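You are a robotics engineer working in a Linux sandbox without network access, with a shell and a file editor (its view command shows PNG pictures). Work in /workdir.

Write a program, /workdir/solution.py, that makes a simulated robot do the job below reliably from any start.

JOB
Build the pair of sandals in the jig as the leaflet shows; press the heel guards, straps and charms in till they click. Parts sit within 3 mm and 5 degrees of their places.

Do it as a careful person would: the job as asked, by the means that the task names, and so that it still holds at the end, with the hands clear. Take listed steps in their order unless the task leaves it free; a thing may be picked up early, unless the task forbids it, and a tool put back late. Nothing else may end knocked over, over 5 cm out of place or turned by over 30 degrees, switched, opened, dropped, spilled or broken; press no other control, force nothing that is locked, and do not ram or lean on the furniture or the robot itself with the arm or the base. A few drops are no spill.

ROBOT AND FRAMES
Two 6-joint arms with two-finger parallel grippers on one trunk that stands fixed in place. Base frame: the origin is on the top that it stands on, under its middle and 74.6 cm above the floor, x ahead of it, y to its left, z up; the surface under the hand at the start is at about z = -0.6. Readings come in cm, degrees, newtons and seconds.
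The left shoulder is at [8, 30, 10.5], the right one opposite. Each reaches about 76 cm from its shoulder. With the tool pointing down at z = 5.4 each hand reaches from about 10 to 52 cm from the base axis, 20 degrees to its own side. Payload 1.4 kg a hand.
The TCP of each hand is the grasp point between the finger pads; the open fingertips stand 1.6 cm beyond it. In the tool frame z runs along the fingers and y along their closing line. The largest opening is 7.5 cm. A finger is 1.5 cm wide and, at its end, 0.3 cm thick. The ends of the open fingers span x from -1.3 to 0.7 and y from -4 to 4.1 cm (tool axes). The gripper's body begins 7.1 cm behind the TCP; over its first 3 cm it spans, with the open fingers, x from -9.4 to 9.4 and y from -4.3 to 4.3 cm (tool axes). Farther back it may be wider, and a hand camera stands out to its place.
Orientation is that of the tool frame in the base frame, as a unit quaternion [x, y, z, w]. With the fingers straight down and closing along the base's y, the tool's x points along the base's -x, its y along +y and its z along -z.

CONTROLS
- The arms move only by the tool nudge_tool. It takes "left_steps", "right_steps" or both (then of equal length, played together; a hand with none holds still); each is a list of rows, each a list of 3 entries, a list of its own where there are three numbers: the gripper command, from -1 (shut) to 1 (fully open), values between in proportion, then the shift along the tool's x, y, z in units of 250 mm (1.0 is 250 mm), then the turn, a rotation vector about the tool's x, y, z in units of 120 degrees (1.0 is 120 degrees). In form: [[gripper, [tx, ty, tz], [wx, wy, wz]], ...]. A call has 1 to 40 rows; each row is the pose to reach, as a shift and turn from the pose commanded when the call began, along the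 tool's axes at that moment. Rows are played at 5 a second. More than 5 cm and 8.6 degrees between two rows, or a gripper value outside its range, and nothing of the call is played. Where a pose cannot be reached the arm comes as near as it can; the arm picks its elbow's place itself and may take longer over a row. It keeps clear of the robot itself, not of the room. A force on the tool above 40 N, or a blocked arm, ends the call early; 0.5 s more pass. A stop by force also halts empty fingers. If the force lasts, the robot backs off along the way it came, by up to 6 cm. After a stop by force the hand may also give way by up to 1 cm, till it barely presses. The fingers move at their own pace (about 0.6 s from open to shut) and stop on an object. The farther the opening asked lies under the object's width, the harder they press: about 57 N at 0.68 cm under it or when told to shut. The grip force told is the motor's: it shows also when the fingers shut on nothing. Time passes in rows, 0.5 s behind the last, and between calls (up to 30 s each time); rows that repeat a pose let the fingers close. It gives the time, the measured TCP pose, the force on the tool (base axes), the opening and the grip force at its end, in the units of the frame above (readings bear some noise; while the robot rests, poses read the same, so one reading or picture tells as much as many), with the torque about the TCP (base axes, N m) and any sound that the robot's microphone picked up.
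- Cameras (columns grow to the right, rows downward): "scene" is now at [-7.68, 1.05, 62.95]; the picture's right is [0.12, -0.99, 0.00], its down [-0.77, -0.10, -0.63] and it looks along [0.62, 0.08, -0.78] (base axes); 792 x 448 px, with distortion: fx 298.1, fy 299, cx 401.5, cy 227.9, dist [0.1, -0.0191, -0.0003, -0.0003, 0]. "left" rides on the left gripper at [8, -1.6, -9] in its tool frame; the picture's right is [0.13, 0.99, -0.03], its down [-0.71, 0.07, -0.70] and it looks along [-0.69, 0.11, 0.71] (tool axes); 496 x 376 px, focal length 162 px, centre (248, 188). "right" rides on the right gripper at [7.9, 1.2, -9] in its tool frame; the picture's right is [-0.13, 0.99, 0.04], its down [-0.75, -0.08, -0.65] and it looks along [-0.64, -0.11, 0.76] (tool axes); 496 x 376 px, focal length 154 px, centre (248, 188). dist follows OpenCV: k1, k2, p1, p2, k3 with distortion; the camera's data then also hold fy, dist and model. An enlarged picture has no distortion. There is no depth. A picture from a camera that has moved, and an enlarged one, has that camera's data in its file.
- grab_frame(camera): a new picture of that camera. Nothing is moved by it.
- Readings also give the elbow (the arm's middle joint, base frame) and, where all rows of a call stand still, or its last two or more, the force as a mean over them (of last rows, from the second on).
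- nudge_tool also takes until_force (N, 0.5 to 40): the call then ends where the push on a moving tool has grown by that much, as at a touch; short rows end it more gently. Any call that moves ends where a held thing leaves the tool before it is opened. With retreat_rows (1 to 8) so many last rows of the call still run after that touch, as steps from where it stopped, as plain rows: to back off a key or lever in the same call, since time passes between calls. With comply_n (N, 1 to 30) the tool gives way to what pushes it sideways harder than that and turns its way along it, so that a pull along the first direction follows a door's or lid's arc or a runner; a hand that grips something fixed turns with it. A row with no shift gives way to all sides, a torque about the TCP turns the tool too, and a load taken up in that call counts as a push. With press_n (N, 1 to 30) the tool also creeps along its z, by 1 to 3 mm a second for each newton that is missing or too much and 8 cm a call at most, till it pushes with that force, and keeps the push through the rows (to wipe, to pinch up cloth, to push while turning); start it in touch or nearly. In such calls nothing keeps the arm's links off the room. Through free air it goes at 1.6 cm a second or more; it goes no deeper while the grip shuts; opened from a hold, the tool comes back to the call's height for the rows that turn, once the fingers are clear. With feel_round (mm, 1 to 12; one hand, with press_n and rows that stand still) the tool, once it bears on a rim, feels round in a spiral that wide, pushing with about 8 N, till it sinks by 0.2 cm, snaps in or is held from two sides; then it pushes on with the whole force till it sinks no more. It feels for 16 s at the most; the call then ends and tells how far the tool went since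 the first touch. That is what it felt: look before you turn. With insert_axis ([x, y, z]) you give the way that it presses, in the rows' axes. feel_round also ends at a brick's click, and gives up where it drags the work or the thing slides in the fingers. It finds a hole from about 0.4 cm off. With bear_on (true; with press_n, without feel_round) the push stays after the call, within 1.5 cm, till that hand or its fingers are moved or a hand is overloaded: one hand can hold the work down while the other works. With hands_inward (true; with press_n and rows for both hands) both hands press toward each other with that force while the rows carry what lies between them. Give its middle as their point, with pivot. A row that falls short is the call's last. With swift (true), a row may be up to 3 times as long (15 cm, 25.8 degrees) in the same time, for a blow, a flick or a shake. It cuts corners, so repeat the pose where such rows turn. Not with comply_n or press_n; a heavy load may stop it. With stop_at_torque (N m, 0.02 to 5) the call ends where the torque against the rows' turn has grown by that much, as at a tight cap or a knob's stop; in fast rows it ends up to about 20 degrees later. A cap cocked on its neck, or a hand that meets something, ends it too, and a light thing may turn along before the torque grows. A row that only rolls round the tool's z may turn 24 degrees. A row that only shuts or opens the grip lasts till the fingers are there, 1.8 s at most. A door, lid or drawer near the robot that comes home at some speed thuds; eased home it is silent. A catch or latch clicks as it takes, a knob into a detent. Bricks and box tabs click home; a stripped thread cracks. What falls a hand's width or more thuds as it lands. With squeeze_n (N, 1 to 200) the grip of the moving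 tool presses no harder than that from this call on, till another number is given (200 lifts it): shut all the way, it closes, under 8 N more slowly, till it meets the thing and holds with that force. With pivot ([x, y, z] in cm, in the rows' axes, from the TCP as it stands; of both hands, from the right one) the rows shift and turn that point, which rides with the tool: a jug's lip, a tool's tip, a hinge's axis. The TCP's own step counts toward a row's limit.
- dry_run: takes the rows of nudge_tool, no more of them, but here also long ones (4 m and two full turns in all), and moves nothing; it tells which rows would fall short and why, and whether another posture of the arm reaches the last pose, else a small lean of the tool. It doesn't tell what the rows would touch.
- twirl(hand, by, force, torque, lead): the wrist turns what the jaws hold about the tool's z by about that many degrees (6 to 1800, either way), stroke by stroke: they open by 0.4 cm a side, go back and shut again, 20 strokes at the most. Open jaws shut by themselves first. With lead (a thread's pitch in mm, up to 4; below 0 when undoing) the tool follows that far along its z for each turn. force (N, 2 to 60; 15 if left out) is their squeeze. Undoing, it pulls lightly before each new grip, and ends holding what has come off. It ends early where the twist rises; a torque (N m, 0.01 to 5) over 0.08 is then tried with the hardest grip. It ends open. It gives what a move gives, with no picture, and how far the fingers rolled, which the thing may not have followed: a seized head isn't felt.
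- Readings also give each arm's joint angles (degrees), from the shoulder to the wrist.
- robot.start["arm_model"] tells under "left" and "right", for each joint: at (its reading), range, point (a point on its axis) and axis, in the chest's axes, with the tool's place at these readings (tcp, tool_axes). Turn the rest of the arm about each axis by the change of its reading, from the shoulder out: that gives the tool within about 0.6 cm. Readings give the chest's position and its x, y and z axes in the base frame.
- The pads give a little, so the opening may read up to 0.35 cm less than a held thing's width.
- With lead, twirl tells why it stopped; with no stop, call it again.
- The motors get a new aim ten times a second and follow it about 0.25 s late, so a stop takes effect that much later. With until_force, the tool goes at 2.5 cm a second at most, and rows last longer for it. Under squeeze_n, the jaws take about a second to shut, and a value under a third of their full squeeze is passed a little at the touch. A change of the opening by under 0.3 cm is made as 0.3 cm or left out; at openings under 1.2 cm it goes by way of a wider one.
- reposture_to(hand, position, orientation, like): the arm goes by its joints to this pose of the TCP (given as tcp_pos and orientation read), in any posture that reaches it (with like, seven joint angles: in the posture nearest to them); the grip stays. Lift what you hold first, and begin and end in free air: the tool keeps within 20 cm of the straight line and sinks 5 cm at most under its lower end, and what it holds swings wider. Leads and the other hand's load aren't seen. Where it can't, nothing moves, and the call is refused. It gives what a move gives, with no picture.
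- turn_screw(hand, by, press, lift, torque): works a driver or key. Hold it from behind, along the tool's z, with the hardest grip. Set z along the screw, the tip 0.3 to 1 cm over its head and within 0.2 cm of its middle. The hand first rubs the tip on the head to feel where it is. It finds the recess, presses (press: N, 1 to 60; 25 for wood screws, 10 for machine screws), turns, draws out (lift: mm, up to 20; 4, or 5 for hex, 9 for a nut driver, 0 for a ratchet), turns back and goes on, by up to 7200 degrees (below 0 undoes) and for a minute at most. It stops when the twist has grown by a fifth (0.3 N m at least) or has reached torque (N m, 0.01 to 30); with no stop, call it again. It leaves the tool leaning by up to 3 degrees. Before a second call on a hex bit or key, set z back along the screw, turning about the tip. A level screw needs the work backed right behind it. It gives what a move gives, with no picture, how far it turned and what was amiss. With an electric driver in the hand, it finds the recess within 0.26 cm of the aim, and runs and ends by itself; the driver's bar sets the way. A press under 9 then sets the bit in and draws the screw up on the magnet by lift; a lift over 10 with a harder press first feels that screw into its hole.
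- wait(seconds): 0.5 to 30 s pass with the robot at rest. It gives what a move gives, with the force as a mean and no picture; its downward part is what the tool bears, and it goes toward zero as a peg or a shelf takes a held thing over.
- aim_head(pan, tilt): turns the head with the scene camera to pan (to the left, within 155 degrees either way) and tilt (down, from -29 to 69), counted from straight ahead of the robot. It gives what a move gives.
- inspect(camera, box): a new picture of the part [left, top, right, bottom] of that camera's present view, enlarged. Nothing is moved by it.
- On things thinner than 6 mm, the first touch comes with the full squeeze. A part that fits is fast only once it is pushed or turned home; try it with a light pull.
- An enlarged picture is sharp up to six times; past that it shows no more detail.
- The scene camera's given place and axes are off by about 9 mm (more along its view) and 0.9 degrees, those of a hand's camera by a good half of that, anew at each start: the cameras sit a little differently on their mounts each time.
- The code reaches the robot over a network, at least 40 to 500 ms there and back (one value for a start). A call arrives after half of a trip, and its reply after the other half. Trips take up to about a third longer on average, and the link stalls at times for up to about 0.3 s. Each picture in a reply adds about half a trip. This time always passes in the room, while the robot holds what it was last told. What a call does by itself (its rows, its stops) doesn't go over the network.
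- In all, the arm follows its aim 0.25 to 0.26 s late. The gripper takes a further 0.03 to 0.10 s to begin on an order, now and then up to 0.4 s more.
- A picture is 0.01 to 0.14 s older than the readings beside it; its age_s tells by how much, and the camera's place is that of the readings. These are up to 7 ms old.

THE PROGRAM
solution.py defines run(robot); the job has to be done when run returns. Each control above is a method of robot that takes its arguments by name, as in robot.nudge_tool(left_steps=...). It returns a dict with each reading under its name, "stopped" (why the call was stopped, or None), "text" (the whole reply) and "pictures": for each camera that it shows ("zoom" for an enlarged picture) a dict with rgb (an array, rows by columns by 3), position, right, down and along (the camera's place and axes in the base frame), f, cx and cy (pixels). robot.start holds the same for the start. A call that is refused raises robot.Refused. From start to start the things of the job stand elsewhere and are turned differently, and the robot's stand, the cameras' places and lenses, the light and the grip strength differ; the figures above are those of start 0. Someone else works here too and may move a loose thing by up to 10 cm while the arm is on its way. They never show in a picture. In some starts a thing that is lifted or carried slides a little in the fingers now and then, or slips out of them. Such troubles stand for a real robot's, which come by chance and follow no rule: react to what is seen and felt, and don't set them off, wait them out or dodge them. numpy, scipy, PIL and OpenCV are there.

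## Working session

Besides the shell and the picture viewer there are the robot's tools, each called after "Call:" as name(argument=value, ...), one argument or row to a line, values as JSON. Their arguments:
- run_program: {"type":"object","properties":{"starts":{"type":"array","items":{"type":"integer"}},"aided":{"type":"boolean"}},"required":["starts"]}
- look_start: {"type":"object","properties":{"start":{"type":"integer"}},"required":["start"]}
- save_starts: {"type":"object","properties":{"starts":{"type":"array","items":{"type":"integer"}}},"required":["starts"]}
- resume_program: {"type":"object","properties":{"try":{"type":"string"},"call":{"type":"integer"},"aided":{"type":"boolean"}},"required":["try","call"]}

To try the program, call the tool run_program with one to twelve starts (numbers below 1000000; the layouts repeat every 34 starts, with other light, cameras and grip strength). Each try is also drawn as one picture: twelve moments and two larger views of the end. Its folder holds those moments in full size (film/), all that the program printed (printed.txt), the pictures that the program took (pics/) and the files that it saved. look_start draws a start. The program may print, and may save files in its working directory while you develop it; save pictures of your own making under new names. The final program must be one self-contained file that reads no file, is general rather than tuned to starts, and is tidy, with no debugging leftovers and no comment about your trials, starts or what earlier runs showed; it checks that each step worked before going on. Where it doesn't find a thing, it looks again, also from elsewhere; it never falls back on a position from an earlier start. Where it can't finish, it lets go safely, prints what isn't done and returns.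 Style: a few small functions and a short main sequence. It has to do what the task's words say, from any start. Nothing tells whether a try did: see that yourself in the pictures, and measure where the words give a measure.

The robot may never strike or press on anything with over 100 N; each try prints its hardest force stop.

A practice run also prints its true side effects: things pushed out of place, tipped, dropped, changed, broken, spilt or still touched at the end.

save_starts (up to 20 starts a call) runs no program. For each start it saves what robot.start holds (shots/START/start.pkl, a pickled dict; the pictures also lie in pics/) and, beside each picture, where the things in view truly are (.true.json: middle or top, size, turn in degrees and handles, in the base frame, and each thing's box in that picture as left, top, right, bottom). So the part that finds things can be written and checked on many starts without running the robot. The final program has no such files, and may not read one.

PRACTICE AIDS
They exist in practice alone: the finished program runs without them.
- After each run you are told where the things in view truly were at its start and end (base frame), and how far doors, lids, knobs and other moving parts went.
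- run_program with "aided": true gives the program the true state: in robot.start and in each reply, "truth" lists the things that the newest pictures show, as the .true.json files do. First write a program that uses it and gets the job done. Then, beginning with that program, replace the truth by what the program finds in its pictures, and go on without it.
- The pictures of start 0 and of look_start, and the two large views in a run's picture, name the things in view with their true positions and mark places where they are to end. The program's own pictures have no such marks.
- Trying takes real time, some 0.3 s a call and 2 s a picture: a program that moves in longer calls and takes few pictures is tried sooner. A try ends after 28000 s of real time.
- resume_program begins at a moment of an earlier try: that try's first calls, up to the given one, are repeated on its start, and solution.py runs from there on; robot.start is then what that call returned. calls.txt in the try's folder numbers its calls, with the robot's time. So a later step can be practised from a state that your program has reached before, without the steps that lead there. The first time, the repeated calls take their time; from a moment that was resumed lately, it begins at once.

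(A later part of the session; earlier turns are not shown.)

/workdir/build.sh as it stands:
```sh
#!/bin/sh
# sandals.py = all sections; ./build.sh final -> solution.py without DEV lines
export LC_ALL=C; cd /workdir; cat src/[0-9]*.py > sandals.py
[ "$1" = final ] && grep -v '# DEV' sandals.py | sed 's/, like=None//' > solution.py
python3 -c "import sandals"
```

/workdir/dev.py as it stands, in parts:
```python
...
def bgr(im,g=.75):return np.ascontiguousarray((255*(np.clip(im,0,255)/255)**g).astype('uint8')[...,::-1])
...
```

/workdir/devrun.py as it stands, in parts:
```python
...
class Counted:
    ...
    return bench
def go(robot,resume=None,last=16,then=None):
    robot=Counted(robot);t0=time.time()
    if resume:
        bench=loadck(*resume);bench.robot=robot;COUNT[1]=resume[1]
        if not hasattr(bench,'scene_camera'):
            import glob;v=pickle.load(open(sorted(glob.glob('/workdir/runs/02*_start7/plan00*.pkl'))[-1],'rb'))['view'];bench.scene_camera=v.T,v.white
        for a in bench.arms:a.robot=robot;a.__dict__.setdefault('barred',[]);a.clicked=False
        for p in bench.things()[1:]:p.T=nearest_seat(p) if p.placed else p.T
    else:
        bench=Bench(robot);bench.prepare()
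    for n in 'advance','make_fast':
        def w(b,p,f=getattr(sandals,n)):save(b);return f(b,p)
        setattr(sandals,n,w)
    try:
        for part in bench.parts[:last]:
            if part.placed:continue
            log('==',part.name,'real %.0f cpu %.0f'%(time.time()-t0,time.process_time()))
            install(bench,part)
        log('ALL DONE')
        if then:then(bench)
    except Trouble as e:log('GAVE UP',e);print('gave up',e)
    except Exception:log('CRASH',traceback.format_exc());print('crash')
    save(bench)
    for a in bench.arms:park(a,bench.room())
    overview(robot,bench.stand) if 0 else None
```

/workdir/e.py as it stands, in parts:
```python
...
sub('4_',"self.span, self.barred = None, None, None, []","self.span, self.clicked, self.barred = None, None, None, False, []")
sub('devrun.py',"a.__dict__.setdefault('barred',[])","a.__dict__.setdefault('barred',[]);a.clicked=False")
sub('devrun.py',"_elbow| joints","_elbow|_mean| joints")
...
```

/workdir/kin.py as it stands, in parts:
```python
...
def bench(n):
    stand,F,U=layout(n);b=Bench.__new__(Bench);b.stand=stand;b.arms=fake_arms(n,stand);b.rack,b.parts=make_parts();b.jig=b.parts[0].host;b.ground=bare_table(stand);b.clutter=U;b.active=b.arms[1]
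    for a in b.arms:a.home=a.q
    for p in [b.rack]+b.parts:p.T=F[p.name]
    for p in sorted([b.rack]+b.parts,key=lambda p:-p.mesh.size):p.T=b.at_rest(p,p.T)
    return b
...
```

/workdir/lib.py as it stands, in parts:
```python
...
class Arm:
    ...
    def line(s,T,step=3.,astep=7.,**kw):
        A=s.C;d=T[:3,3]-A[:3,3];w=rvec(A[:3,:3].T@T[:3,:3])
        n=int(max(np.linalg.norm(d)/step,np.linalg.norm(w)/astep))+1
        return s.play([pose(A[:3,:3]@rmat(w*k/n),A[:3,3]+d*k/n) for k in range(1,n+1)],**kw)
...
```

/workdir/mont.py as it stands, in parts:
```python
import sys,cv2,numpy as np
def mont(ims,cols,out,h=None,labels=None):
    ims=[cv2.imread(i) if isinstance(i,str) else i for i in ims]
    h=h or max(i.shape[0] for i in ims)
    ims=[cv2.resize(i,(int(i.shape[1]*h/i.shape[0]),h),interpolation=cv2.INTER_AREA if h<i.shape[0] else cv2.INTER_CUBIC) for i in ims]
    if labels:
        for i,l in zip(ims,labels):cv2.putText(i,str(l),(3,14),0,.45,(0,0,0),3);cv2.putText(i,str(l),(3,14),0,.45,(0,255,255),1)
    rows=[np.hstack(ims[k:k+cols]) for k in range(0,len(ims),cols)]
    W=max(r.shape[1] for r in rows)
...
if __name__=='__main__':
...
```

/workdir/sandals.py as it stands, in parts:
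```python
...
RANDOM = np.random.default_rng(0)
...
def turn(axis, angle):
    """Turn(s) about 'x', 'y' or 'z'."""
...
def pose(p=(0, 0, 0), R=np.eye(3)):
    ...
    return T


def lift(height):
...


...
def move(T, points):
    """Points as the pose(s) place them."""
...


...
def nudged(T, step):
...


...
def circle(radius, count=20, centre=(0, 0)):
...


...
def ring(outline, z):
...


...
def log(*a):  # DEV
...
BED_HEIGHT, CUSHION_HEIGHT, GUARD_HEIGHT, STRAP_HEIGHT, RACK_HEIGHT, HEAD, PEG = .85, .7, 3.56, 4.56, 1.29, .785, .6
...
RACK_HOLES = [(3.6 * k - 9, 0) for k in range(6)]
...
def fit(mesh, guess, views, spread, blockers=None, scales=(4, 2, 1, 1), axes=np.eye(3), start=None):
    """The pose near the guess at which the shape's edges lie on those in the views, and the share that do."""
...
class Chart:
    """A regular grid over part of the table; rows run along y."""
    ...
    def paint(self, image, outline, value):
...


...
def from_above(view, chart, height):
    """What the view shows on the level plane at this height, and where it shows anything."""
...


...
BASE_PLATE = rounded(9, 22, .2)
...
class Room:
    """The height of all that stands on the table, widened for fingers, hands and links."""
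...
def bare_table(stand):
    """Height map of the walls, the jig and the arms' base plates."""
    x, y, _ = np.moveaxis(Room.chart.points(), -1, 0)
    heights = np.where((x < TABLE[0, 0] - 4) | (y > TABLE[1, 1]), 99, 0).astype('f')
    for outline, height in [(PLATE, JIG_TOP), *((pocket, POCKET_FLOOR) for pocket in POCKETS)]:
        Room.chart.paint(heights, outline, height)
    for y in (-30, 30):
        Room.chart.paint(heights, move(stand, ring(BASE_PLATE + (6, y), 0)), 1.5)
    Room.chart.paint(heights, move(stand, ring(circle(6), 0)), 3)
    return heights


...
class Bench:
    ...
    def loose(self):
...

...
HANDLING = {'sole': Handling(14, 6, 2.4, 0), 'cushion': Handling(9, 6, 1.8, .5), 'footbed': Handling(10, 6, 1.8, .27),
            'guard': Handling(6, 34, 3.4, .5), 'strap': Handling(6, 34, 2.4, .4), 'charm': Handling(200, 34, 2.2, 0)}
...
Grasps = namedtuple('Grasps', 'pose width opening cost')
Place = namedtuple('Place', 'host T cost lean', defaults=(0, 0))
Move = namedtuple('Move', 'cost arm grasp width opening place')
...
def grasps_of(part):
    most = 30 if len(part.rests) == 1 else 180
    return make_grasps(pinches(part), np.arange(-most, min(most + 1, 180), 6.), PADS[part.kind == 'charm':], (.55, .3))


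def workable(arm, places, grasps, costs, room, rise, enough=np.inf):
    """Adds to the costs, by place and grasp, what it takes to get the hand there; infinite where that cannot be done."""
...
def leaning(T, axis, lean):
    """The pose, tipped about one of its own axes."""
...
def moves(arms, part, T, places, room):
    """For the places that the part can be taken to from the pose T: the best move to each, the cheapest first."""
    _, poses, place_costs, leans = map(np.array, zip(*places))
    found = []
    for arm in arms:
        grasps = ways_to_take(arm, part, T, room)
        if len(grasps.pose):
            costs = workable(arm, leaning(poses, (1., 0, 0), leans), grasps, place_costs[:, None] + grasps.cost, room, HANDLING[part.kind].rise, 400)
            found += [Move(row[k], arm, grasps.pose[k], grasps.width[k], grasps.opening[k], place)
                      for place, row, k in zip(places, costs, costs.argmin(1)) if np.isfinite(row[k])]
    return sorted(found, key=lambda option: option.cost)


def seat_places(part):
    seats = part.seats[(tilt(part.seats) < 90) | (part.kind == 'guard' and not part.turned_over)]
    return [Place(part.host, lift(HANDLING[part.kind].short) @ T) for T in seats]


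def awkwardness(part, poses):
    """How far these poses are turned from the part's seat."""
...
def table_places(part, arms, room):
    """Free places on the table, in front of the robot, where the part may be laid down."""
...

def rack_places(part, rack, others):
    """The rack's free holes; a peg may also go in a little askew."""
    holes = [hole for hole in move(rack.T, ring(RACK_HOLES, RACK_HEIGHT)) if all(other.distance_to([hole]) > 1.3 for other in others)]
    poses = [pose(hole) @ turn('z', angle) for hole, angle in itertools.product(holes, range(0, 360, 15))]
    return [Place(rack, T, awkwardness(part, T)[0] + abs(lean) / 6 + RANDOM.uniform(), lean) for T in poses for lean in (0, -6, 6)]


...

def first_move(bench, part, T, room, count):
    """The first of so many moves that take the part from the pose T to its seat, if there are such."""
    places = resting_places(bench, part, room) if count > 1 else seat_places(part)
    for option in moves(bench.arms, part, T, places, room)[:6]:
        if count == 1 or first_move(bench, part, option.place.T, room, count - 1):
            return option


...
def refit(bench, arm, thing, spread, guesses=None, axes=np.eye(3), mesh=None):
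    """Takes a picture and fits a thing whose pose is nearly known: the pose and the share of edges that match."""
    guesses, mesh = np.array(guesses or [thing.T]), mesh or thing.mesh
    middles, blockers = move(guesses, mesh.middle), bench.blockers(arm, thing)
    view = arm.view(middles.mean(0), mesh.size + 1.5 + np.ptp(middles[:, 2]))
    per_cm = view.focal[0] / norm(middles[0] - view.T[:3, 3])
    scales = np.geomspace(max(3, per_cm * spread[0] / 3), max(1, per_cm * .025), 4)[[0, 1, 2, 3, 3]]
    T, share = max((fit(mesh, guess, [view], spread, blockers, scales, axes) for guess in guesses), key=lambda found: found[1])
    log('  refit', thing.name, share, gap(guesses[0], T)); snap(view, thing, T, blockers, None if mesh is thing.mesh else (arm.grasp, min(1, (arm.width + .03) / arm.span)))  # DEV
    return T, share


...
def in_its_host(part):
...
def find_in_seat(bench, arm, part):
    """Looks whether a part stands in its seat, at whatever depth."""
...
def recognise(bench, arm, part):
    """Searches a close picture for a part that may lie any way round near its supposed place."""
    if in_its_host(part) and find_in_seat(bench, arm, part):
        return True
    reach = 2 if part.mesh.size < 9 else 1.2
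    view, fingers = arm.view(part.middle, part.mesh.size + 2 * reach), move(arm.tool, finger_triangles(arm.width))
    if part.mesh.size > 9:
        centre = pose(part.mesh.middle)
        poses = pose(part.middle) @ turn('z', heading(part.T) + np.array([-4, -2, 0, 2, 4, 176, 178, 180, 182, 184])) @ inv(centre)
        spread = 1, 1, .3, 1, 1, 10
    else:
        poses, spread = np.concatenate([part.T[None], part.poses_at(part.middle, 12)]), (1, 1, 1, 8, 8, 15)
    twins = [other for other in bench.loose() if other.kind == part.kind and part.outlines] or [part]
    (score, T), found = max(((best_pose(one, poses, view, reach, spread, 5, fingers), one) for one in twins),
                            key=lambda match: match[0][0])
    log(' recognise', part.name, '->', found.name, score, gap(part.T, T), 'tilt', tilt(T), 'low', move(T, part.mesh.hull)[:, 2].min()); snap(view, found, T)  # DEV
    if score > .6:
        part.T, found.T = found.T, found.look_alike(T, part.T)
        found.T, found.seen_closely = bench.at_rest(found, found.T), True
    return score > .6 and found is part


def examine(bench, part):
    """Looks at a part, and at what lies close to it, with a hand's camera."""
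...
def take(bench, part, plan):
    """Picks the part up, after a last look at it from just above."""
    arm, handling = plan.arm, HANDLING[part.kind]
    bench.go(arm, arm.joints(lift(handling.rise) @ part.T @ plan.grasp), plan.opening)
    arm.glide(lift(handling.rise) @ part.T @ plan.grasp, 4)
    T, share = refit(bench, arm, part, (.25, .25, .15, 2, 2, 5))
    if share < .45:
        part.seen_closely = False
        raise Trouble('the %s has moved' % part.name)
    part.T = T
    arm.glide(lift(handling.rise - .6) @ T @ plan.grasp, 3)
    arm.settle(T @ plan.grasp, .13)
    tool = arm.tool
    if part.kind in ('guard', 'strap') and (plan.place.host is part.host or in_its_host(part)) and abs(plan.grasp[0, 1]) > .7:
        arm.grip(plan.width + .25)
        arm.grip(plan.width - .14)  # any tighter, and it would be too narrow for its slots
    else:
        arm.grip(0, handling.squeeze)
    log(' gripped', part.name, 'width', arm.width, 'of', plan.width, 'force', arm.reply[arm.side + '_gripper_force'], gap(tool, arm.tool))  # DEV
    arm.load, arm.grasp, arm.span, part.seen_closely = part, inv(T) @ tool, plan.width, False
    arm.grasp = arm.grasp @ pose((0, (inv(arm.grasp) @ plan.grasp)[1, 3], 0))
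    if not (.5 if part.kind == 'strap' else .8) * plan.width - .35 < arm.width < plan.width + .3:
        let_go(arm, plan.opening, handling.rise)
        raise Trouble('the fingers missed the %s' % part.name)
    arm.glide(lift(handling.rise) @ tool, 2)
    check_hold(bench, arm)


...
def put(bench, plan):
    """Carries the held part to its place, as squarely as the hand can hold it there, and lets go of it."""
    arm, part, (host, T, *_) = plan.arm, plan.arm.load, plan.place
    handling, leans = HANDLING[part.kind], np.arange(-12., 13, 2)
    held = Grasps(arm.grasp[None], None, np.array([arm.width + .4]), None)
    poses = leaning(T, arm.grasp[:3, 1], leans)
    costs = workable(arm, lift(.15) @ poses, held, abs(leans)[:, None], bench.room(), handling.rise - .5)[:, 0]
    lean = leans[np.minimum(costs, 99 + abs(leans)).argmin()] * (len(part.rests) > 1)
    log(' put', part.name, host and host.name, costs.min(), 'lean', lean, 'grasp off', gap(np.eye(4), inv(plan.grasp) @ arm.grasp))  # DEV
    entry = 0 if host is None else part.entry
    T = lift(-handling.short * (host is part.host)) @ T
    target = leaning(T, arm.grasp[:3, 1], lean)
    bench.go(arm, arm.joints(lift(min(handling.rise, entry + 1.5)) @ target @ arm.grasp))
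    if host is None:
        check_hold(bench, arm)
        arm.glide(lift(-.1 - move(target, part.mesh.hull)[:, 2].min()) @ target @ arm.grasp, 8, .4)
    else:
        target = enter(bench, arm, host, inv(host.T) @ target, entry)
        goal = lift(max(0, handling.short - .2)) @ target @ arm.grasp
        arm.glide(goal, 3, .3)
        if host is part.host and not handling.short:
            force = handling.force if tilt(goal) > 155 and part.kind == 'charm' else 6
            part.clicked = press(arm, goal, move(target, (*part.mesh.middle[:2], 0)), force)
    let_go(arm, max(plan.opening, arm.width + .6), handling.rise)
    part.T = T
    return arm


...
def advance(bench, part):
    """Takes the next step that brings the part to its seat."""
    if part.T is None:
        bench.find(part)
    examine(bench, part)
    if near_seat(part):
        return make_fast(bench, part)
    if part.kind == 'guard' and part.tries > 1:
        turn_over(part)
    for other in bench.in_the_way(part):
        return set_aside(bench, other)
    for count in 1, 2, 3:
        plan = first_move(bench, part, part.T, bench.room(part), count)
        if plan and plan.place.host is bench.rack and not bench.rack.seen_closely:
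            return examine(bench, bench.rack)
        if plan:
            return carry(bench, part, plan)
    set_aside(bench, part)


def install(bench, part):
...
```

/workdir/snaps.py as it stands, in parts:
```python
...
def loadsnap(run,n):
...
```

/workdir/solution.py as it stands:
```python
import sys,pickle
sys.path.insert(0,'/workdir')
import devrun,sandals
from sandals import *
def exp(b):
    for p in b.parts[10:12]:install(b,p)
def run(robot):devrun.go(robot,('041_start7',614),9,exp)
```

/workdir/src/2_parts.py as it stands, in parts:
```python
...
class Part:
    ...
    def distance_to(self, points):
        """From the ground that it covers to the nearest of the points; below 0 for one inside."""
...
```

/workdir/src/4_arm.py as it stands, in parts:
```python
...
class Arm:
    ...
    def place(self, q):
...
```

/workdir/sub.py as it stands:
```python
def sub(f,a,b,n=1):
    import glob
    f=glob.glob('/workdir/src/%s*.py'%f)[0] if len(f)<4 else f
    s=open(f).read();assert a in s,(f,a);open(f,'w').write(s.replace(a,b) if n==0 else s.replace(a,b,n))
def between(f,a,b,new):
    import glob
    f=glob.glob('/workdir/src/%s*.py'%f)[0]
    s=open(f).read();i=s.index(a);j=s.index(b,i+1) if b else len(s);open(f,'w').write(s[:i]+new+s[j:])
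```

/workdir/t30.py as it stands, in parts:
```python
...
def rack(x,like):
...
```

```bash
cd /workdir && export OPENBLAS_NUM_THREADS=1 && python3 - <<'E'
from snaps import *
ims=[]
for run,n,sx in (('042_start7',755,1),('042_start7',670,-1),('042_start7',659,-1)):
    d=loadsnap(run,n);row=[]
    for h in (0.2,.6):
        ch=Chart((12*sx-4,-4),(12*sx+4,4),.04);im=bgr(from_above(d['view'],ch,h)[0])
        for k in range(0,201,25):cv2.line(im,(k,0),(k,6),(0,0,255));cv2.line(im,(0,k),(6,k),(0,0,255))
        row.append(im)
    ims.append(np.hstack(row))
cv2.imwrite('v/a.png',np.hstack(ims))
E
```

```text
(no output)
```

View /workdir/v/a.png

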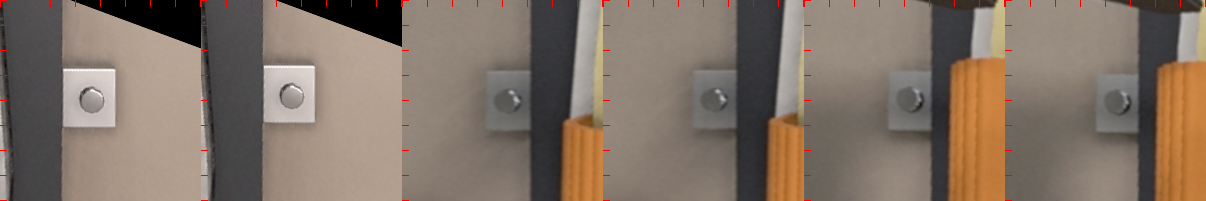

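```bash
cd /workdir && export OPENBLAS_NUM_THREADS=1 && python3 - <<'E'
from sub import *
sub('6_','''    for y in (-30, 30):
        Room.chart.paint(heights, move(stand, ring(BASE_PLATE + (6, y), 0)), 1.5)
''','''    for side in (-1, 1):
        Room.chart.paint(heights, circle(.6, 12, (11.65 * side, 0)), .65)
        Room.chart.paint(heights, move(stand, ring(BASE_PLATE + (6, 30 * side), 0)), 1.5)
''')
sub('6_','''the walls, the jig and the arms' base plates''','''the walls, the jig with its bolts and the arms' base plates''')
# places know whether they are the seat
sub('8_',"Place = namedtuple('Place', 'host T cost lean', defaults=(0, 0))","Place = namedtuple('Place', 'host T cost lean is_seat', defaults=(0, 0, False))")
sub('8_',"    _, poses, place_costs, leans = map(np.array, zip(*places))","    _, poses, place_costs, leans, is_seat = map(np.array, zip(*places))")
sub('8_','''            costs = workable(arm, leaning(poses, (1., 0, 0), leans), grasps, place_costs[:, None] + grasps.cost, room, HANDLING[part.kind].rise, 400)
''','''            too_narrow = np.outer(is_seat, abs(grasps.pose[:, 0, 1]) > .7) & (part.kind == 'strap')  # squeezed across, it misses its slots
            costs = np.where(too_narrow, np.inf, place_costs[:, None] + grasps.cost)
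            costs = workable(arm, leaning(poses, (1., 0, 0), leans), grasps, costs, room, HANDLING[part.kind].rise, 400)
''')
sub('8_',"lift(HANDLING[part.kind].short) @ T) for T in seats]","lift(HANDLING[part.kind].short) @ T, is_seat=True) for T in seats]")
sub('8_',"most = 30 if","most = 42 if")
between('8_','def rack_places','def first_move','''def hole_places(part, host, charms):
    """The free holes of the rack or a strap, where a charm can stand while the hand takes a new hold."""
    holes = move(host.T, ring(RACK_HOLES, RACK_HEIGHT) if host.kind == 'rack' else [part.seat[:3, 3]])
    holes = [hole for hole in holes if all(other.distance_to([hole]) > .8 for other in charms)]
    poses = [pose(hole) @ turn('z', angle) for hole, angle in itertools.product(holes, range(0, 360, 15))]
    return [Place(host, T, awkwardness(part, T)[0] + RANDOM.uniform()) for T in poses]


def resting_places(bench, part, room):
    places = table_places(part, bench.arms, room)
    if part.kind == 'charm' and part.host.placed:
        places += hole_places(part, part.host, [other for other in bench.loose() if other is not part])
    return places


''')
sub('9_',"if part.kind in ('guard', 'strap') and (plan.place.host is part.host or in_its_host(part)) and abs(plan.grasp[0, 1]) > .7:","if part.kind == 'guard' and (plan.place.is_seat or in_its_host(part)):")
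sub('9_',"too narrow for its slots","too narrow for its slot")
sub('9_',"-handling.short * (host is part.host)","-handling.short * plan.place.is_seat")
sub('9_',"if host is part.host and not handling.short:","if plan.place.is_seat and not handling.short:")
sub('9_',"plan.place.host is part.host","plan.place.is_seat",0)
sub('9_','''        if plan and plan.place.host is bench.rack and not bench.rack.seen_closely:
            return examine(bench, bench.rack)
''','')
sub('9_',"if in_its_host(part) and find_in_seat(bench, arm, part):","if part.kind != 'charm' and in_its_host(part) and find_in_seat(bench, arm, part):")
sub('9_','''    T, share = max((fit(mesh, guess, [view], spread, blockers, scales, axes) for guess in guesses), key=lambda found: found[1])
''','''    fits = [fit(mesh, guess, [view], spread, blockers, scales, axes) for guess in guesses]
    while len(fits) < 8 and max(share for _, share in fits) < .55:
        start = nudged(guesses[0], np.kron(np.eye(2), axes) @ RANDOM.normal(0, spread))
        fits.append(fit(mesh, guesses[0], [view], spread, blockers, scales, axes, start))
    T, share = max(fits, key=lambda found: found[1])
''')
s=open('devrun.py').read()
s=s.replace("def go(robot,resume=None,last=16,then=None):","def go(robot,resume=None,last=18,then=None):")
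a=s.index("        for part in bench.parts[:last]:");b=s.index("        log('ALL DONE')")
s=s[:a]+'''        for part in (bench.parts[:last] if isinstance(last,int) else [bench.parts[i] for i in last]):
            if part.placed or not part.host.placed:continue
            log('==',part.name,'real %.0f cpu %.0f'%(time.time()-t0,time.process_time()))
            try:install(bench,part)
            except Trouble as e:log('GAVE UP',e)
'''+s[b:]
s=s.replace("    robot=Counted(robot);","    sandals.print=lambda *a,**k:print(*a,**k) if k else None\n    robot=Counted(robot);")
open('devrun.py','w').write(s)
E
./build.sh && ./S "[0,1,6,7,10,11,13,14,17,15,16,12]"; cat solution.py
```

```text
import sys
sys.path.insert(0,'/workdir')
import devrun
def run(robot):devrun.go(robot,None,[0,1,6,7,10,11,13,14,17,15,16,12])
```

Call:
run_program(
  starts=[7],
  aided=true,
)

```text
start 7: the program ran to its end; ended at 2401 s after 1110 calls; force stops 0; side effects: none; picture: runs/043_start7/film.png
truly, at the start (base frame, cm): left-foot sandal sole middle [29.0, 44.7, 0.3], turned 100.0 degrees; round heel cushion middle [23.6, -0.7, -0.4], turned 90.0 degrees; square toe cushion middle [17.6, 22.0, -0.4], turned -73.0 degrees; left-foot footbed middle [20.5, 35.2, -0.3], turned -113.0 degrees; right-foot sandal sole middle [38.3, -39.3, 0.3], turned 128.0 degrees; round heel cushion middle [21.3, -27.7, -0.4], turned 146.0 degrees; square toe cushion middle [25.6, -15.0, -0.4], turned -42.0 degrees; right-foot footbed middle [38.4, -20.1, -0.3], turned -78.0 degrees; orange heel guard middle [14.5, -5.2, 0.3], turned -178.0 degrees; orange sandal strap middle [32.0, 24.3, 1.6], turned 178.0 degrees; yellow star charm middle [18.6, 17.5, 0.0], turned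 -152.0 degrees; blue ball charm middle [24.0, 20.9, 0.0], turned 92.0 degrees; white cloud charm middle [42.0, -18.4, 0.7], turned -133.0 degrees; teal heel guard middle [19.0, 10.6, 0.3], turned -50.0 degrees; teal sandal strap middle [52.1, -23.1, 1.6], turned -21.0 degrees; purple flower charm middle [46.2, -11.2, 0.0], turned -169.0 degrees
truly, at the end (base frame, cm): left-foot sandal sole middle [35.5, 10.4, 0.7], turned -85.0 degrees; round heel cushion middle [23.6, -0.7, -0.4], turned 90.0 degrees; square toe cushion middle [17.6, 22.0, -0.4], turned -73.0 degrees; left-foot footbed middle [35.6, 10.5, 1.7], turned -85.0 degrees; right-foot sandal sole middle [36.1, 0.3, 0.7], turned -86.0 degrees; round heel cushion middle [21.3, -27.7, -0.4], turned 146.0 degrees; square toe cushion middle [25.6, -15.0, -0.4], turned -42.0 degrees; right-foot footbed middle [36.2, 0.4, 1.7], turned -86.0 degrees; orange heel guard middle [14.5, -5.2, 0.3], turned -178.0 degrees; orange sandal strap middle [38.5, 10.7, 2.8], turned -84.0 degrees; yellow star charm middle [40.4, 10.9, 5.2], turned -12.0 degrees; blue ball charm middle [38.5, 10.7, 5.2], turned 86.0 degrees; white cloud charm middle [41.1, -29.0, -0.2], turned -102.0 degrees; teal heel guard middle [19.0, 10.6, 0.3], turned -50.0 degrees; teal sandal strap middle [39.1, 0.6, 2.8], turned -86.0 degrees; purple flower charm middle [41.0, 0.7, 5.2], turned 129.0 degrees
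```

```bash
cd /workdir && ./L 043_start7 "refit|push|depth" | sed -n '1,/== blue ball/p' | grep -v "rec \|gripped\| put " | cut -c1-130;  W=140 ./L 043_start7 "push" | sed -n '/== blue ball/,$p'
```

```text
26 overview .83 [-.17 -.95 1.52 .76 -.98 -1.41] [135. 129. 123.]
49 calibrated left [1.01 .81 1.34 1. 1.79 1.14] [170.75 168.5 166.5]
52 touch left .22 .0 [-.4, .0, 6.1] [. -8. .98] [2.13 .22 .39 1.01 .08 1.31 -. -.36 -1.35 -.14 .41 .42 . -.28 -2.28 -2.15 -.98 .45
77 calibrated right [.84 .82 .43 .62 .78 .82] [121. 112.75 107.75]
80 touch right .01 .0 [1.0, -1.1, 2.9] [. -8. .98] [2.3 1.02 .19 .47 -.55 1.06 .03 -.03 .03 .11 .13 .07 . -.36 .35 -4.11 -1.55 -.3
81 == left sole real 95 cpu 18
84 aside left sole left 5.98 None [-51.16 -5.47] tilt .0 .0 tool 6.0 6.0 lean 0 w 6.56 7.5
87 refit left sole .79 [.01 -.04 .07 .13 .52 .07]
92 refit left sole .77 [-.04 .08 -.03 .26 -.11 -.1]
95 refit left sole .71 [-. . -.01 -.03 -.04 -.03]
103 refit left sole .76 [-.11 -.04 .11 -.08 .62 -.13]
109 refit left sole .66 [.01 .12 -.12 .25 -1.17 -.36]
112 refit left sole .7 [-. -.01 .03 -.18 -.27 .13]
118 depth .41 [.11 -. -.42 .3 -.12 -.25]
120 push 6.0 [3.7, -1.7, 4.4] [.06 .14 -.18 -.19 -.21 .11]
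125 refit left sole .74 [-.05 .01 . -.46 .38 .06]
125 misfit left sole .05 .08 .06 clicked False
125 == right sole real 166 cpu 21
128 aside right sole right 6.34 None [45.66 -5.26] tilt .0 .0 tool 6.0 6.0 lean 0 w 6.56 7.5
131 refit right sole .83 [.04 .06 .09 .26 -1.09 .14]
136 refit right sole .79 [.02 -.07 -.01 -.09 .16 .1]
139 refit right sole .77 [-. . -.01 -.15 .07 .05]
147 refit right sole .82 [.26 .02 .09 .19 -1.13 -.05]
153 refit right sole .77 [-.11 .05 -.07 -.37 .7 .19]
156 refit right sole .77 [-.03 .41 -.06 -1.65 -.75 .21]
162 depth .58 [-.16 -.15 -.57 -.17 -.24 .16]
164 push 6.0 [-1.0, .6, 5.4] [.04 -.18 -.12 -.46 -.43 .29]
169 refit right sole .79 [.12 -.1 -.14 .17 -.04 .29]
169 misfit right sole .15 -.12 .28 clicked False
169 == left footbed real 238 cpu 23
172 direct left footbed left 2.71 sole [-5. .] tilt .0 .0 tool .0 .0 lean 0 w 4.9 6.0
175 refit left footbed .94 [.08 -.02 .15 .71 .66 -.01]
180 refit left footbed .86 [.02 .04 .04 .06 .68 .16]
183 refit left footbed .84 [.01 -. .03 -.24 -.48 .19]
184 refit left sole .91 [-.09 .02 -.04 -.02 .07 .19]
186 depth .22 [-.12 .24 -.16 .71 -.16 .07]
190 refit left sole .56 [-.16 .06 .05 .33 -.08 .19]
191 refit left footbed .84 [-. .14 .08 1.75 1.23 -.2]
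191 misfit left footbed .13 .33 .21 clicked False
196 push 6.0 [4.0, -1.4, 2.7] [.02 .18 -.2 .22 -.19 .16]
200 refit left sole .67 [-.07 .05 . -.43 -.4 -.19]
201 refit left footbed .81 [.03 .07 -.05 1.48 -.68 .35]
201 misfit left footbed .07 .16 .34 clicked False
201 == right footbed real 281 cpu 25
207 aside white cloud right 14.52 None [42.55 -2.15] tilt 90.0 60.32 tool .38 29.68 lean 0 w 1.75 2.85
210 refit white cloud .69 [-.31 .07 .11 .1 -.18 -.14]
215 refit white cloud .69 [.05 .09 -.06 .77 .79 -.93]
217 refit white cloud .55 [.01 -.03 .12 .26 -.23 .29]
222 direct right footbed right 2.62 sole [5. .] tilt .0 .0 tool 6.0 6.0 lean 0 w 4.9 6.0
225 refit right footbed .88 [.05 .06 -.13 .42 -.43 .12]
231 refit right footbed .76 [. .03 -.03 .13 -.61 .24]
234 refit right footbed .8 [-.02 -.05 -.31 .48 .24 -.09]
235 refit right sole .87 [-.03 -.14 -.02 -.11 .28 -.1]
240 depth .59 [-.01 .11 -.59 .04 .14 -.11]
244 refit right sole .7 [.03 -.04 -.1 -.25 .27 -.43]
245 refit right footbed .82 [-.01 .02 -.05 1.4 -.45 .05]
245 misfit right footbed .01 .15 .05 clicked False
245 == orange strap real 335 cpu 28
248 direct orange strap left 2.43 sole [-5. 2.98] tilt .0 .0 tool 12.0 12.0 lean 0 w 5.6 6.7
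251 refit orange strap .82 [-.1 -.12 .11 -.42 .24 .1]
256 refit orange strap .76 [-.01 .05 -.01 .12 -.17 -.18]
259 refit orange strap .66 [.03 .02 .02 .22 -.36 -.01]
260 refit left sole .6 [-.01 .09 .02 -.01 .95 .21]
263 depth .48 [-.07 -.1 -.48 .15 .01 .15]
267 refit left sole .58 [.1 -.06 . .12 1.28 .16]
268 refit orange strap .7 [. -.01 .14 .09 -.94 .25]
268 misfit orange strap .04 .19 .26 clicked False
273 push 6.8 [-3.5, 2.1, 3.4] [.12 .01 -.06 -.24 -.41 -.31]
274 push 13.6 [-1.0, 1.5, 11.4] [.14 -.02 -.14 -.28 -.05 -.24]
275 TEXT heard: snap
275 push 20.4 [.5, -.8, 19.3] [-.04 .09 -.28 -.22 -.19 .08]
279 refit left sole .61 [-.11 -.03 -.09 .23 2.35 .31]
280 refit orange strap .62 [.01 -.03 .06 -.26 -1.52 .95]
280 misfit orange strap .06 .15 .94 clicked True
280 == teal strap real 403 cpu 29
283 aside teal strap right 6.08 None [28.02 -1.88] tilt .0 .0 tool 12.0 12.0 lean 0 w 5.6 6.7
286 refit teal strap .81 [.01 -.03 .29 .4 -.27 -.17]
292 refit teal strap .66 [.07 .23 -.31 .03 .08 .3]
293 TEXT stopped in row 8 (right hand): the held thing left the tool; the commanded pose is now the measured one
293 STOP stopped in row 8 (right hand): the held thing left the tool; the commanded pose is now the measured one [12.11 20.71 91.2
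294 TROUBLE teal strap stopped in row 8 (right hand): the held thing left the tool; the commanded pose is now the measured one
317 aside teal strap right 19.42 None [27.54 2.71] tilt 180.0 90.0 tool 42.0 48.0 lean 0 w 5.84 6.94
320 refit teal strap .65 [.2 . -. -.1 -.82 -.09]
325 refit teal strap .71 [-.04 .05 -.06 -.17 .15 .01]
328 refit teal strap .73 [-. .01 -.01 .05 -. -.03]
334 aside teal strap left 14.12 None [-48.78 -13.46] tilt 90.0 .0 tool 42.0 48.0 lean 0 w 5.84 6.94
338 refit teal strap .33 [.24 -.12 -.15 -.54 4.49 2.32]
338 TROUBLE teal strap the teal strap has moved
341 aside teal strap left 14.45 None [-22.5 -.92] tilt 90.0 .0 tool 42.0 48.0 lean 0 w 5.84 6.94
345 refit teal strap .72 [-.21 -.13 -.68 -.42 -.05 .11]
353 refit teal strap .6 [.05 .08 -.19 -.42 .27 .99]
356 refit teal strap .7 [.05 -.03 -.03 .03 -.57 .06]
361 direct teal strap left 1.17 sole [5. 2.98] tilt .0 .0 tool 12.0 12.0 lean 0 w 5.6 6.7
364 refit teal strap .76 [.09 .01 .02 .08 -.15 -.2]
372 refit teal strap .65 [.02 .1 -.66 .91 -.36 -.3]
375 refit teal strap .7 [.01 . -.02 -.05 .23 -.02]
376 refit right sole .64 [-.03 . -.26 -.14 -.46 -.2]
381 depth .04 [.1 .03 -.04 .2 -.4 .02]
382 depth .5 [.05 -.03 -.5 .21 .1 .22]
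386 refit right sole .63 [.05 -.07 -.24 -.1 -.42 .32]
387 refit teal strap .9 [.03 -. .05 -.28 .68 -.48]
387 misfit teal strap .05 .1 .47 clicked False
392 push 6.8 [-6.2, 4.2, 3.3] [-.12 -.07 -.06 -.29 .35 -.25]
393 push 13.6 [-1.5, 2.0, 11.7] [-.08 -.16 -.17 -.61 .24 -.16]
394 TEXT heard: snap
394 push 20.4 [4.2, -3.7, 20.5] [-.14 -.1 -.36 -.82 .57 -.08]
398 refit right sole .74 [.08 -.16 -.15 -.25 -.11 .12]
399 refit teal strap .69 [-.01 -.07 -.01 . .1 -.49]
399 misfit teal strap .07 -.0 .49 clicked True
399 == blue ball real 593 cpu 40
399 == blue ball real 593 cpu 40
401 rec blue ball .96 [.02 .04 .17 -.05 -.94 2.7] tilt .65 low .04
401 direct blue ball left 2.6 strap [-5. 2.98] tilt .0 .0 tool .0 .0 lean 0 w 1.55 2.65
404 refit blue ball .89 [.09 .08 .01 .26 -.48 .07]
410 gripped blue ball width 1.41 of 1.55 force 50.9 [.01 -.01 . -.01 -. -.04]
412 refit blue ball .83 [.01 .04 . .21 .91 .46]
412 put blue ball orange strap .04 lean .0 grasp off [-.12 -.06 -.04 -.56 -1.08 .42]
415 refit blue ball .79 [-.02 .01 .02 . .07 .24]
416 refit orange strap .55 [-.04 .06 -.06 -.38 -.56 .94]
419 depth .09 [-.04 .24 -.09 .63 -.26 -.37]
420 depth .08 [-.21 .36 -.08 1.13 -.13 .2]
421 depth .06 [-.11 .18 -.07 1.26 -.06 .03]
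423 refit blue ball .77 [-.01 . .01 .03 .12 .05]
424 refit orange strap .56 [.05 . -.05 -.37 -.55 .86]
429 depth .5 [-.01 .06 -.5 .21 .1 -.28]
432 TEXT heard: snap
436 refit orange strap .57 [.09 .11 -.06 -.41 -.3 .91]
437 refit blue ball .94 [. -.02 .01 .21 .4 -.05]
437 misfit blue ball .02 .01 .0 clicked True
437 == yellow star real 667 cpu 42
439 rec yellow star .93 [-.02 .01 .19 .08 -.84 .15] tilt .54 low .19
440 rec right square .89 [.05 .04 .26 12.17 4.06 .5] tilt 13.12 low -.27
440 direct yellow star left 3.21 strap [-5. 4.88] tilt .0 .0 tool 6.0 6.0 lean 0 w 1.58 2.68
443 refit yellow star .8 [.07 .13 .05 .24 -.48 -.07]
449 gripped yellow star width 1.47 of 1.58 force 50.6 [-.04 .05 . .01 -.01 .18]
451 refit yellow star .7 [.09 -.02 -.04 .55 .48 .24]
451 put yellow star orange strap .61 lean .0 grasp off [.03 -.02 -.01 .21 -.7 .45]
455 refit yellow star .6 [-. .01 -.02 .38 -.33 -1.12]
456 refit orange strap .66 [.12 .01 -.08 .02 .04 1.12]
461 depth .47 [-.09 .01 -.47 -.18 -.18 .15]
464 TEXT heard: snap
468 refit orange strap .76 [-.02 .05 -.12 .13 .11 1.48]
469 refit yellow star .77 [.06 -.08 .14 .72 .63 -.42]
469 misfit yellow star .1 .15 .42 clicked True
469 == purple flower real 719 cpu 44
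472 rec purple flower .85 [.21 .05 .06 .16 1.6 -71.72] tilt 1.21 low .31
472 direct purple flower right 4.33 strap [5. 4.88] tilt .0 .0 tool 18.0 18.0 lean 0 w 1.5 2.6
475 refit purple flower .81 [.11 .21 .01 .7 .57 .37]
479 gripped purple flower width 1.41 of 1.5 force 51.4 [.01 .04 .04 .07 .07 -.04]
481 refit purple flower .64 [-.05 -.04 -.07 -1.2 -.75 .09]
481 put purple flower teal strap .29 lean .0 grasp off [-.01 -.01 -.17 1. -.88 -.33]
484 refit purple flower .57 [. .01 . .55 .73 -.46]
485 refit teal strap .67 [.1 -.06 -.06 -.13 .09 -.13]
487 depth -.1 [-.16 .07 .1 .88 .49 -.01]
488 depth -.09 [-.13 .17 .08 1.15 .37 .05]
489 depth -.08 [-.06 .34 .08 1.17 .7 .1]
491 refit purple flower .55 [-. -.04 .02 .03 -.39 .]
492 refit teal strap .68 [.04 -.07 -.03 -.01 .23 -.03]
497 depth -.05 [-.11 .14 .05 .58 .68 -.13]
498 depth -.03 [.01 .31 .03 .59 .75 .16]
499 depth -.09 [-.04 .21 .09 .54 .75 .17]
501 refit purple flower .54 [. .01 -.01 -.01 .05 .83]
502 refit teal strap .69 [. -.07 -.05 .01 .25 .03]
505 depth .22 [.06 -. -.22 -.04 .22 .21]
506 depth .26 [-.04 -.13 -.26 .19 .37 .06]
509 TEXT heard: snap
513 refit teal strap .75 [.01 .04 -.04 . .19 .13]
514 refit purple flower .79 [.02 -.21 .18 .75 -.25 -1.16]
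514 misfit purple flower .21 .19 1.15 clicked True
514 == green diamond real 840 cpu 46
517 rec green diamond .63 [.54 .56 .49 -29.84 48.6 108.61] tilt 48.58 low .47
517 direct green diamond left 4.42 strap [5. 1.08] tilt 48.24 .0 tool 12.24 36.0 lean 0 w 1.34 2.44
520 refit green diamond .69 [.05 .1 .17 -.01 -.83 -3.29]
526 gripped green diamond width 1.22 of 1.34 force 51.3 [-.01 .01 .02 .05 .01 .]
528 refit green diamond .55 [-.01 .04 -.03 -.04 .18 -.4]
528 put green diamond teal strap inf lean .0 grasp off [.22 . .23 .18 .41 -.37]
531 refit green diamond .59 [-. .01 .01 .3 -.28 .37]
532 refit teal strap .62 [-.05 -.1 -.22 -.09 -.23 .17]
536 depth -.02 [.2 .25 .02 .67 -.57 .24]
537 depth -.07 [.02 .39 .06 1. -.66 .57]
538 depth .14 [-.03 .06 -.14 .29 -.33 .25]
540 refit green diamond .57 [.03 .04 -.03 -.33 .58 .19]
541 refit teal strap .62 [-.03 -.17 -.23 -.22 .05 .21]
546 depth -.0 [.21 .25 -.01 .73 -.64 .06]
547 depth -.02 [.02 .27 .01 .85 -.61 .28]
548 depth -.03 [-.03 .24 .02 .93 -.47 .43]
550 refit green diamond .51 [.06 .09 -.07 -2. 1.6 .38]
551 refit teal strap .61 [-.03 -.16 -.22 -.19 .14 .06]
555 depth .28 [.02 .01 -.28 .39 -.19 .17]
561 refit teal strap .59 [-.03 -.13 -.2 -.15 -.02 .05]
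562 refit green diamond .7 [-.04 -.04 .17 .52 .41 .55]
562 misfit green diamond .06 .18 .55 clicked False
571 TEXT heard: snap
575 rec green diamond .8 [.08 -.1 -.21 -.24 -.71 -1.03] tilt .42 low 5.14
575 misfit green diamond .14 .6 .48 clicked True
575 == red heart real 968 cpu 49
577 rec red heart .77 [-.14 .11 -.08 -1.16 .5 1.24] tilt 89.56 low -.01
577 aside red heart left 13.2 None [-27.88 -.89] tilt 90.0 47.13 tool 36.0 6.87 lean 0 w 1.62 2.72
580 refit red heart .86 [.02 -.01 .05 -.12 -.42 -.09]
586 gripped red heart width 1.47 of 1.62 force 51.3 [.01 . .01 .01 -.01 -.01]
588 refit red heart .71 [.01 -.01 -.04 .35 1.6 -.66]
588 put red heart None .04 lean .0 grasp off [.16 .02 .08 .5 -1.38 -1.2]
591 refit red heart .72 [.02 .01 .02 -.36 -.97 .21]
596 rec red heart .76 [.11 -.74 .25 1.21 -1.35 .08] tilt 45.36 low .24
596 direct red heart left 5.36 strap [5. 2.98] tilt 47.13 .0 tool 5.13 42.0 lean 0 w 1.62 2.72
599 refit red heart .81 [-.1 .09 .2 -.15 -1.49 -.21]
605 gripped red heart width 1.47 of 1.62 force 51.2 [.03 -. .01 .01 .07 -.08]
607 refit red heart .74 [-.05 -.02 -.05 -.38 -.44 -.67]
607 put red heart teal strap 1.87 lean .0 grasp off [.03 -.01 .06 -.25 .37 -.5]
610 refit red heart .73 [. .01 -. .3 . -.13]
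611 refit teal strap .62 [.08 -.2 -.25 .21 .14 -.39]
616 depth -.02 [.11 .12 .02 .61 -.53 .13]
617 depth .06 [-.04 .05 -.07 .54 -.23 .34]
618 depth .14 [-.2 .16 -.14 .27 -.35 .28]
620 refit red heart .7 [.01 -.03 .01 .03 -.04 -.05]
621 refit teal strap .68 [.02 -.15 -.26 .05 .09 -1.34]
626 depth .01 [.25 .29 -.01 .64 -.65 .29]
627 depth -.07 [.07 .13 .07 1.11 -.79 .55]
628 depth .38 [-.05 .04 -.38 .54 -.07 .19]
634 refit teal strap .66 [-.05 .03 -.2 .27 -.2 -.24]
635 refit red heart .9 [-.01 -.07 .17 .95 -.13 2.19]
635 misfit red heart .07 .18 2.19 clicked False
647 rec red heart .82 [-.15 -.14 .19 -.54 -.11 -7.96] tilt .5 low 5.53
647 misfit red heart .26 .6 5.77 clicked False
660 rec red heart .82 [.05 .06 -.21 .43 -.26 .86] tilt .51 low 5.57
660 misfit red heart .19 .6 4.91 clicked False
675 rec red heart .83 [.11 -.07 -.28 .46 -.44 3.04] tilt .63 low 5.5
675 TROUBLE red heart the red heart is not in its seat
677 rec red heart .85 [. -.07 -.29 .28 -.21 -.35] tilt .35 low 5.49
677 misfit red heart .29 .6 2.22 clicked False
689 rec red heart .83 [-.04 .06 -.28 .38 -.35 -1.02] tilt .52 low 5.5
689 misfit red heart .24 .6 3.24 clicked False
701 rec red heart .82 [-.04 .06 -.23 .46 -.1 -2.49] tilt .47 low 5.55
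701 misfit red heart .19 .6 5.74 clicked False
714 rec red heart .84 [.05 -.02 -.25 .3 -.46 4.18] tilt .55 low 5.53
714 TROUBLE red heart the red heart is not in its seat
716 rec red heart .84 [. -.01 -.28 .48 -.29 .02] tilt .56 low 5.5
716 misfit red heart .21 .6 1.54 clicked False
728 rec red heart .82 [-.03 .02 -.26 .39 -.39 -1.83] tilt .55 low 5.52
728 misfit red heart .19 .6 3.37 clicked False
740 rec red heart .85 [.11 -.06 -.26 .47 -.38 .37] tilt .6 low 5.52
740 misfit red heart .25 .6 3.0 clicked False
752 rec red heart .84 [-.12 .08 -.26 .5 -.4 .8] tilt .64 low 5.52
752 TROUBLE red heart the red heart is not in its seat
754 rec red heart .86 [. -. -.25 .45 -.32 .02] tilt .56 low 5.53
754 misfit red heart .18 .6 2.18 clicked False
766 rec red heart .81 [.06 .02 -.36 1.93 .62 3.53] tilt 2.03 low 5.41
766 misfit red heart .14 .6 1.35 clicked False
778 rec red heart .87 [-.04 .02 -.34 .4 -.55 2.68] tilt .68 low 5.43
778 misfit red heart .14 .6 4.03 clicked False
790 rec red heart .88 [-.03 -.03 -.29 .33 -.66 .31] tilt .74 low 5.49
790 TROUBLE red heart the red heart is not in its seat
792 rec red heart .88 [-.02 .01 -.31 .22 -.66 .16] tilt .7 low 5.46
792 misfit red heart .18 .6 4.5 clicked False
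804 rec red heart .86 [.04 .01 -.29 .14 -.81 1.24] tilt .82 low 5.49
804 misfit red heart .15 .6 5.74 clicked False
818 rec red heart .87 [.03 -.05 -.29 -.51 -1.48 .] tilt 1.56 low 5.49
818 misfit red heart .19 .6 5.75 clicked False
830 rec red heart .84 [-.01 -.04 -.31 -.64 -1.49 .89] tilt 1.62 low 5.46
830 TROUBLE red heart the red heart is not in its seat
832 rec red heart .85 [.01 -.02 -.31 -.58 -1.52 -.06] tilt 1.63 low 5.47
832 misfit red heart .24 .6 6.57 clicked False
844 rec red heart .88 [.04 .03 -.29 .25 -.72 -1.61] tilt .76 low 5.49
844 misfit red heart .21 .6 4.96 clicked False
858 rec red heart .87 [-.08 .08 -.34 .22 -.72 .39] tilt .76 low 5.44
858 misfit red heart .15 .6 5.35 clicked False
871 rec red heart .85 [.01 -.01 -.29 .87 -.04 2.72] tilt .88 low 5.48
871 TROUBLE red heart the red heart is not in its seat
873 rec red heart .86 [.02 . -.28 .8 -.07 -.23] tilt .81 low 5.5
873 misfit red heart .16 .6 7.85 clicked False
886 rec red heart .85 [.01 -.04 -.32 .57 -.18 -1.18] tilt .59 low 5.46
886 misfit red heart .19 .6 6.67 clicked False
899 rec red heart .84 [.02 -.01 -.32 .72 -.18 2.09] tilt .75 low 5.46
899 misfit red heart .2 .6 8.76 clicked False
911 rec red heart .84 [-.07 .05 -.31 .77 -.16 2.01] tilt .78 low 5.46
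911 TROUBLE red heart the red heart is not in its seat
913 rec red heart .85 [.04 . -.28 .56 -.3 -.22] tilt .63 low 5.49
913 misfit red heart .15 .6 10.54 clicked False
925 rec red heart .85 [.1 -.1 -.31 .92 -.07 -.03] tilt .92 low 5.47
925 misfit red heart .25 .6 10.51 clicked False
937 rec red heart .84 [-.04 .02 -.3 .81 -.02 -3.03] tilt .81 low 5.48
937 misfit red heart .22 .6 7.47 clicked False
952 rec red heart .87 [-.06 .06 -.26 -.24 -1.26 -1.8] tilt 1.28 low 5.51
952 TROUBLE red heart the red heart is not in its seat
954 rec red heart .86 [. .04 -.28 -.46 -1.46 -.04] tilt 1.53 low 5.5
954 misfit red heart .12 .6 5.64 clicked False
967 rec red heart .86 [-.01 -.05 -.3 -.17 -1.21 1.03] tilt 1.22 low 5.48
967 misfit red heart .18 .6 6.67 clicked False
981 rec red heart .82 [.1 -.07 -.29 .79 -.2 3.75] tilt .81 low 5.49
981 misfit red heart .24 .6 10.42 clicked False
993 rec red heart .84 [-.03 .01 -.27 .97 -.06 .05] tilt .97 low 5.5
993 TROUBLE red heart the red heart is not in its seat
993 GAVE UP the red heart could not be fitted
993 == white cloud real 1884 cpu 75
996 rec white cloud .78 [.13 .03 .57 14.77 25.4 .35] tilt 89.7 low .51
996 aside red heart left 5.84 strap [5. 2.98] tilt .0 .0 tool 18.0 18.0 lean 0 w 1.62 2.72
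1000 refit red heart .84 [.34 -.11 -.33 .49 .37 -.65]
1003 TEXT heard: snap
1003 gripped red heart width .0 of 1.62 force 34.9 [.08 .01 .34 -.05 -.25 .]
1005 TROUBLE white cloud the fingers missed the red heart
1008 rec white cloud .76 [-.03 -.09 .26 -111.43 61.93 -4.04] tilt 86.84 low .57
1010 rec red heart .79 [-.06 .13 -.2 .21 .48 3.63] tilt .9 low 5.59
1010 aside red heart left 6.28 strap [5. 2.98] tilt .0 .0 tool 18.0 18.0 lean 0 w 1.62 2.72
1014 refit red heart .79 [-.02 -.16 -.43 .42 .52 -.53]
1017 gripped red heart width .0 of 1.62 force 39.4 [-.02 -.06 .27 -.14 . -.01]
1019 TROUBLE white cloud the fingers missed the red heart
1022 rec white cloud .79 [.16 -.04 -.02 1.16 -.61 -.41] tilt 86.91 low .54
1024 rec red heart .81 [-.1 .15 -.05 .44 .13 .59] tilt .98 low 5.57
1024 aside red heart right 5.81 strap [5. 2.98] tilt .0 .0 tool 18.0 18.0 lean 0 w 1.55 2.65
1027 refit red heart .83 [-.2 .04 -.35 .48 -.11 .92]
1030 gripped red heart width .0 of 1.55 force 39.4 [.01 -.2 .66 .04 .43 .1]
1032 TROUBLE white cloud the fingers missed the red heart
1034 rec white cloud .78 [-.26 .03 -.02 -1.1 .63 .17] tilt 86.89 low .53
1036 rec red heart .8 [.05 .13 -.56 .06 .3 -.49] tilt .86 low 5.52
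1036 aside red heart right 5.65 strap [5. 2.98] tilt .0 .0 tool 18.0 18.0 lean 0 w 1.55 2.65
1039 refit red heart .82 [-.14 .05 -.35 .55 -.09 .93]
1042 gripped red heart width 1.44 of 1.55 force 50.8 [-.06 -.05 -. .1 .01 -.27]
1043 TEXT stopped in row 5 (right hand): the held thing left the tool; the commanded pose is now the measured one
1043 STOP stopped in row 5 (right hand): the held thing left the tool; the commanded pose is now the measured one [43.18 39.73 56.92 73.01 1
1044 TROUBLE white cloud stopped in row 5 (right hand): the held thing left the tool; the commanded pose is now the measured one
1046 rec white cloud .78 [.19 -.01 -.21 110.83 -62.7 4.92] tilt 89.18 low .52
1046 aside white cloud right 10.51 strap [-5. 1.08] tilt 90.0 .0 tool 36.0 54.0 lean 0 w 1.75 2.85
1049 refit white cloud .75 [.15 .27 -.02 -.38 -.57 .89]
1052 gripped white cloud width .0 of 1.75 force 35.5 [. -.03 .07 .06 .38 -.21]
1054 TROUBLE white cloud the fingers missed the white cloud
1056 rec white cloud .81 [-.89 .21 -.18 -109.85 75.39 -6.01] tilt 89.93 low .27
1056 aside white cloud right 12.87 None [43.01 -2.64] tilt 89.93 51.36 tool 29.96 8.64 lean 0 w 1.45 2.55
1059 refit white cloud .52 [.25 .22 .03 -1.36 -1.32 2.68]
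1062 gripped white cloud width .0 of 1.45 force 39.4 [-.05 .2 .43 .74 .67 -.16]
1064 TROUBLE white cloud the fingers missed the white cloud
1066 rec white cloud .71 [-.89 .35 -.35 94.38 -94.41 -6.3] tilt 89.72 low .54
1066 aside white cloud right 11.68 strap [-5. 1.08] tilt 90.0 .0 tool 42.0 48.0 lean 0 w 1.75 2.35
1069 refit white cloud .75 [.34 -.03 -.4 .47 .23 -.15]
1075 gripped white cloud width .0 of 1.75 force 39.3 [.03 .04 .01 .13 -.13 .08]
1077 TROUBLE white cloud the fingers missed the white cloud
1079 rec white cloud .75 [-1.34 .87 .36 -.51 -.69 14.66] tilt 89.7 low .51
1079 aside white cloud right 13.2 None [42.15 -4.65] tilt 90.0 60.32 tool 24.0 5.69 lean 0 w 1.75 2.85
1082 refit white cloud .8 [.26 .02 -.26 .32 .79 .32]
1085 gripped white cloud width 1.63 of 1.75 force 51.0 [. . . . -. .]
1087 refit white cloud .6 [-.02 -.06 -.11 -1.24 -2.3 1.44]
1087 put white cloud None .01 lean .0 grasp off [-.04 -.05 .03 .34 -2.56 .93]
1089 refit white cloud .62 [.01 -.07 .11 .64 .06 .13]
1094 rec white cloud .75 [.02 -.38 .57 25.61 14.8 .37] tilt 89.89 low .51
1094 aside white cloud right 10.0 strap [-5. 1.08] tilt 90.0 .0 tool 36.0 54.0 lean 0 w 1.75 2.85
1097 refit white cloud .69 [.26 .27 -. -.61 -.11 .59]
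1101 gripped white cloud width .0 of 1.75 force 36.8 [-.05 .08 .08 .04 .3 -.25]
1103 TROUBLE white cloud the fingers missed the white cloud
1105 rec white cloud -.2 [1.5 .51 1.17 -45.93 50.33 25.74] tilt 92.86 low 1.32
1107 rec white cloud -.19 [1.95 .02 1.4 -75.31 -60.63 -139.58] tilt 91.36 low 1.57
1109 rec white cloud -.21 [-.62 .82 1.19 -27.74 -1.91 -52.65] tilt 62.79 low 1.83
1109 TROUBLE white cloud the white cloud is not where it was seen
1109 GAVE UP the white cloud could not be fitted
1109 ALL DONE
```

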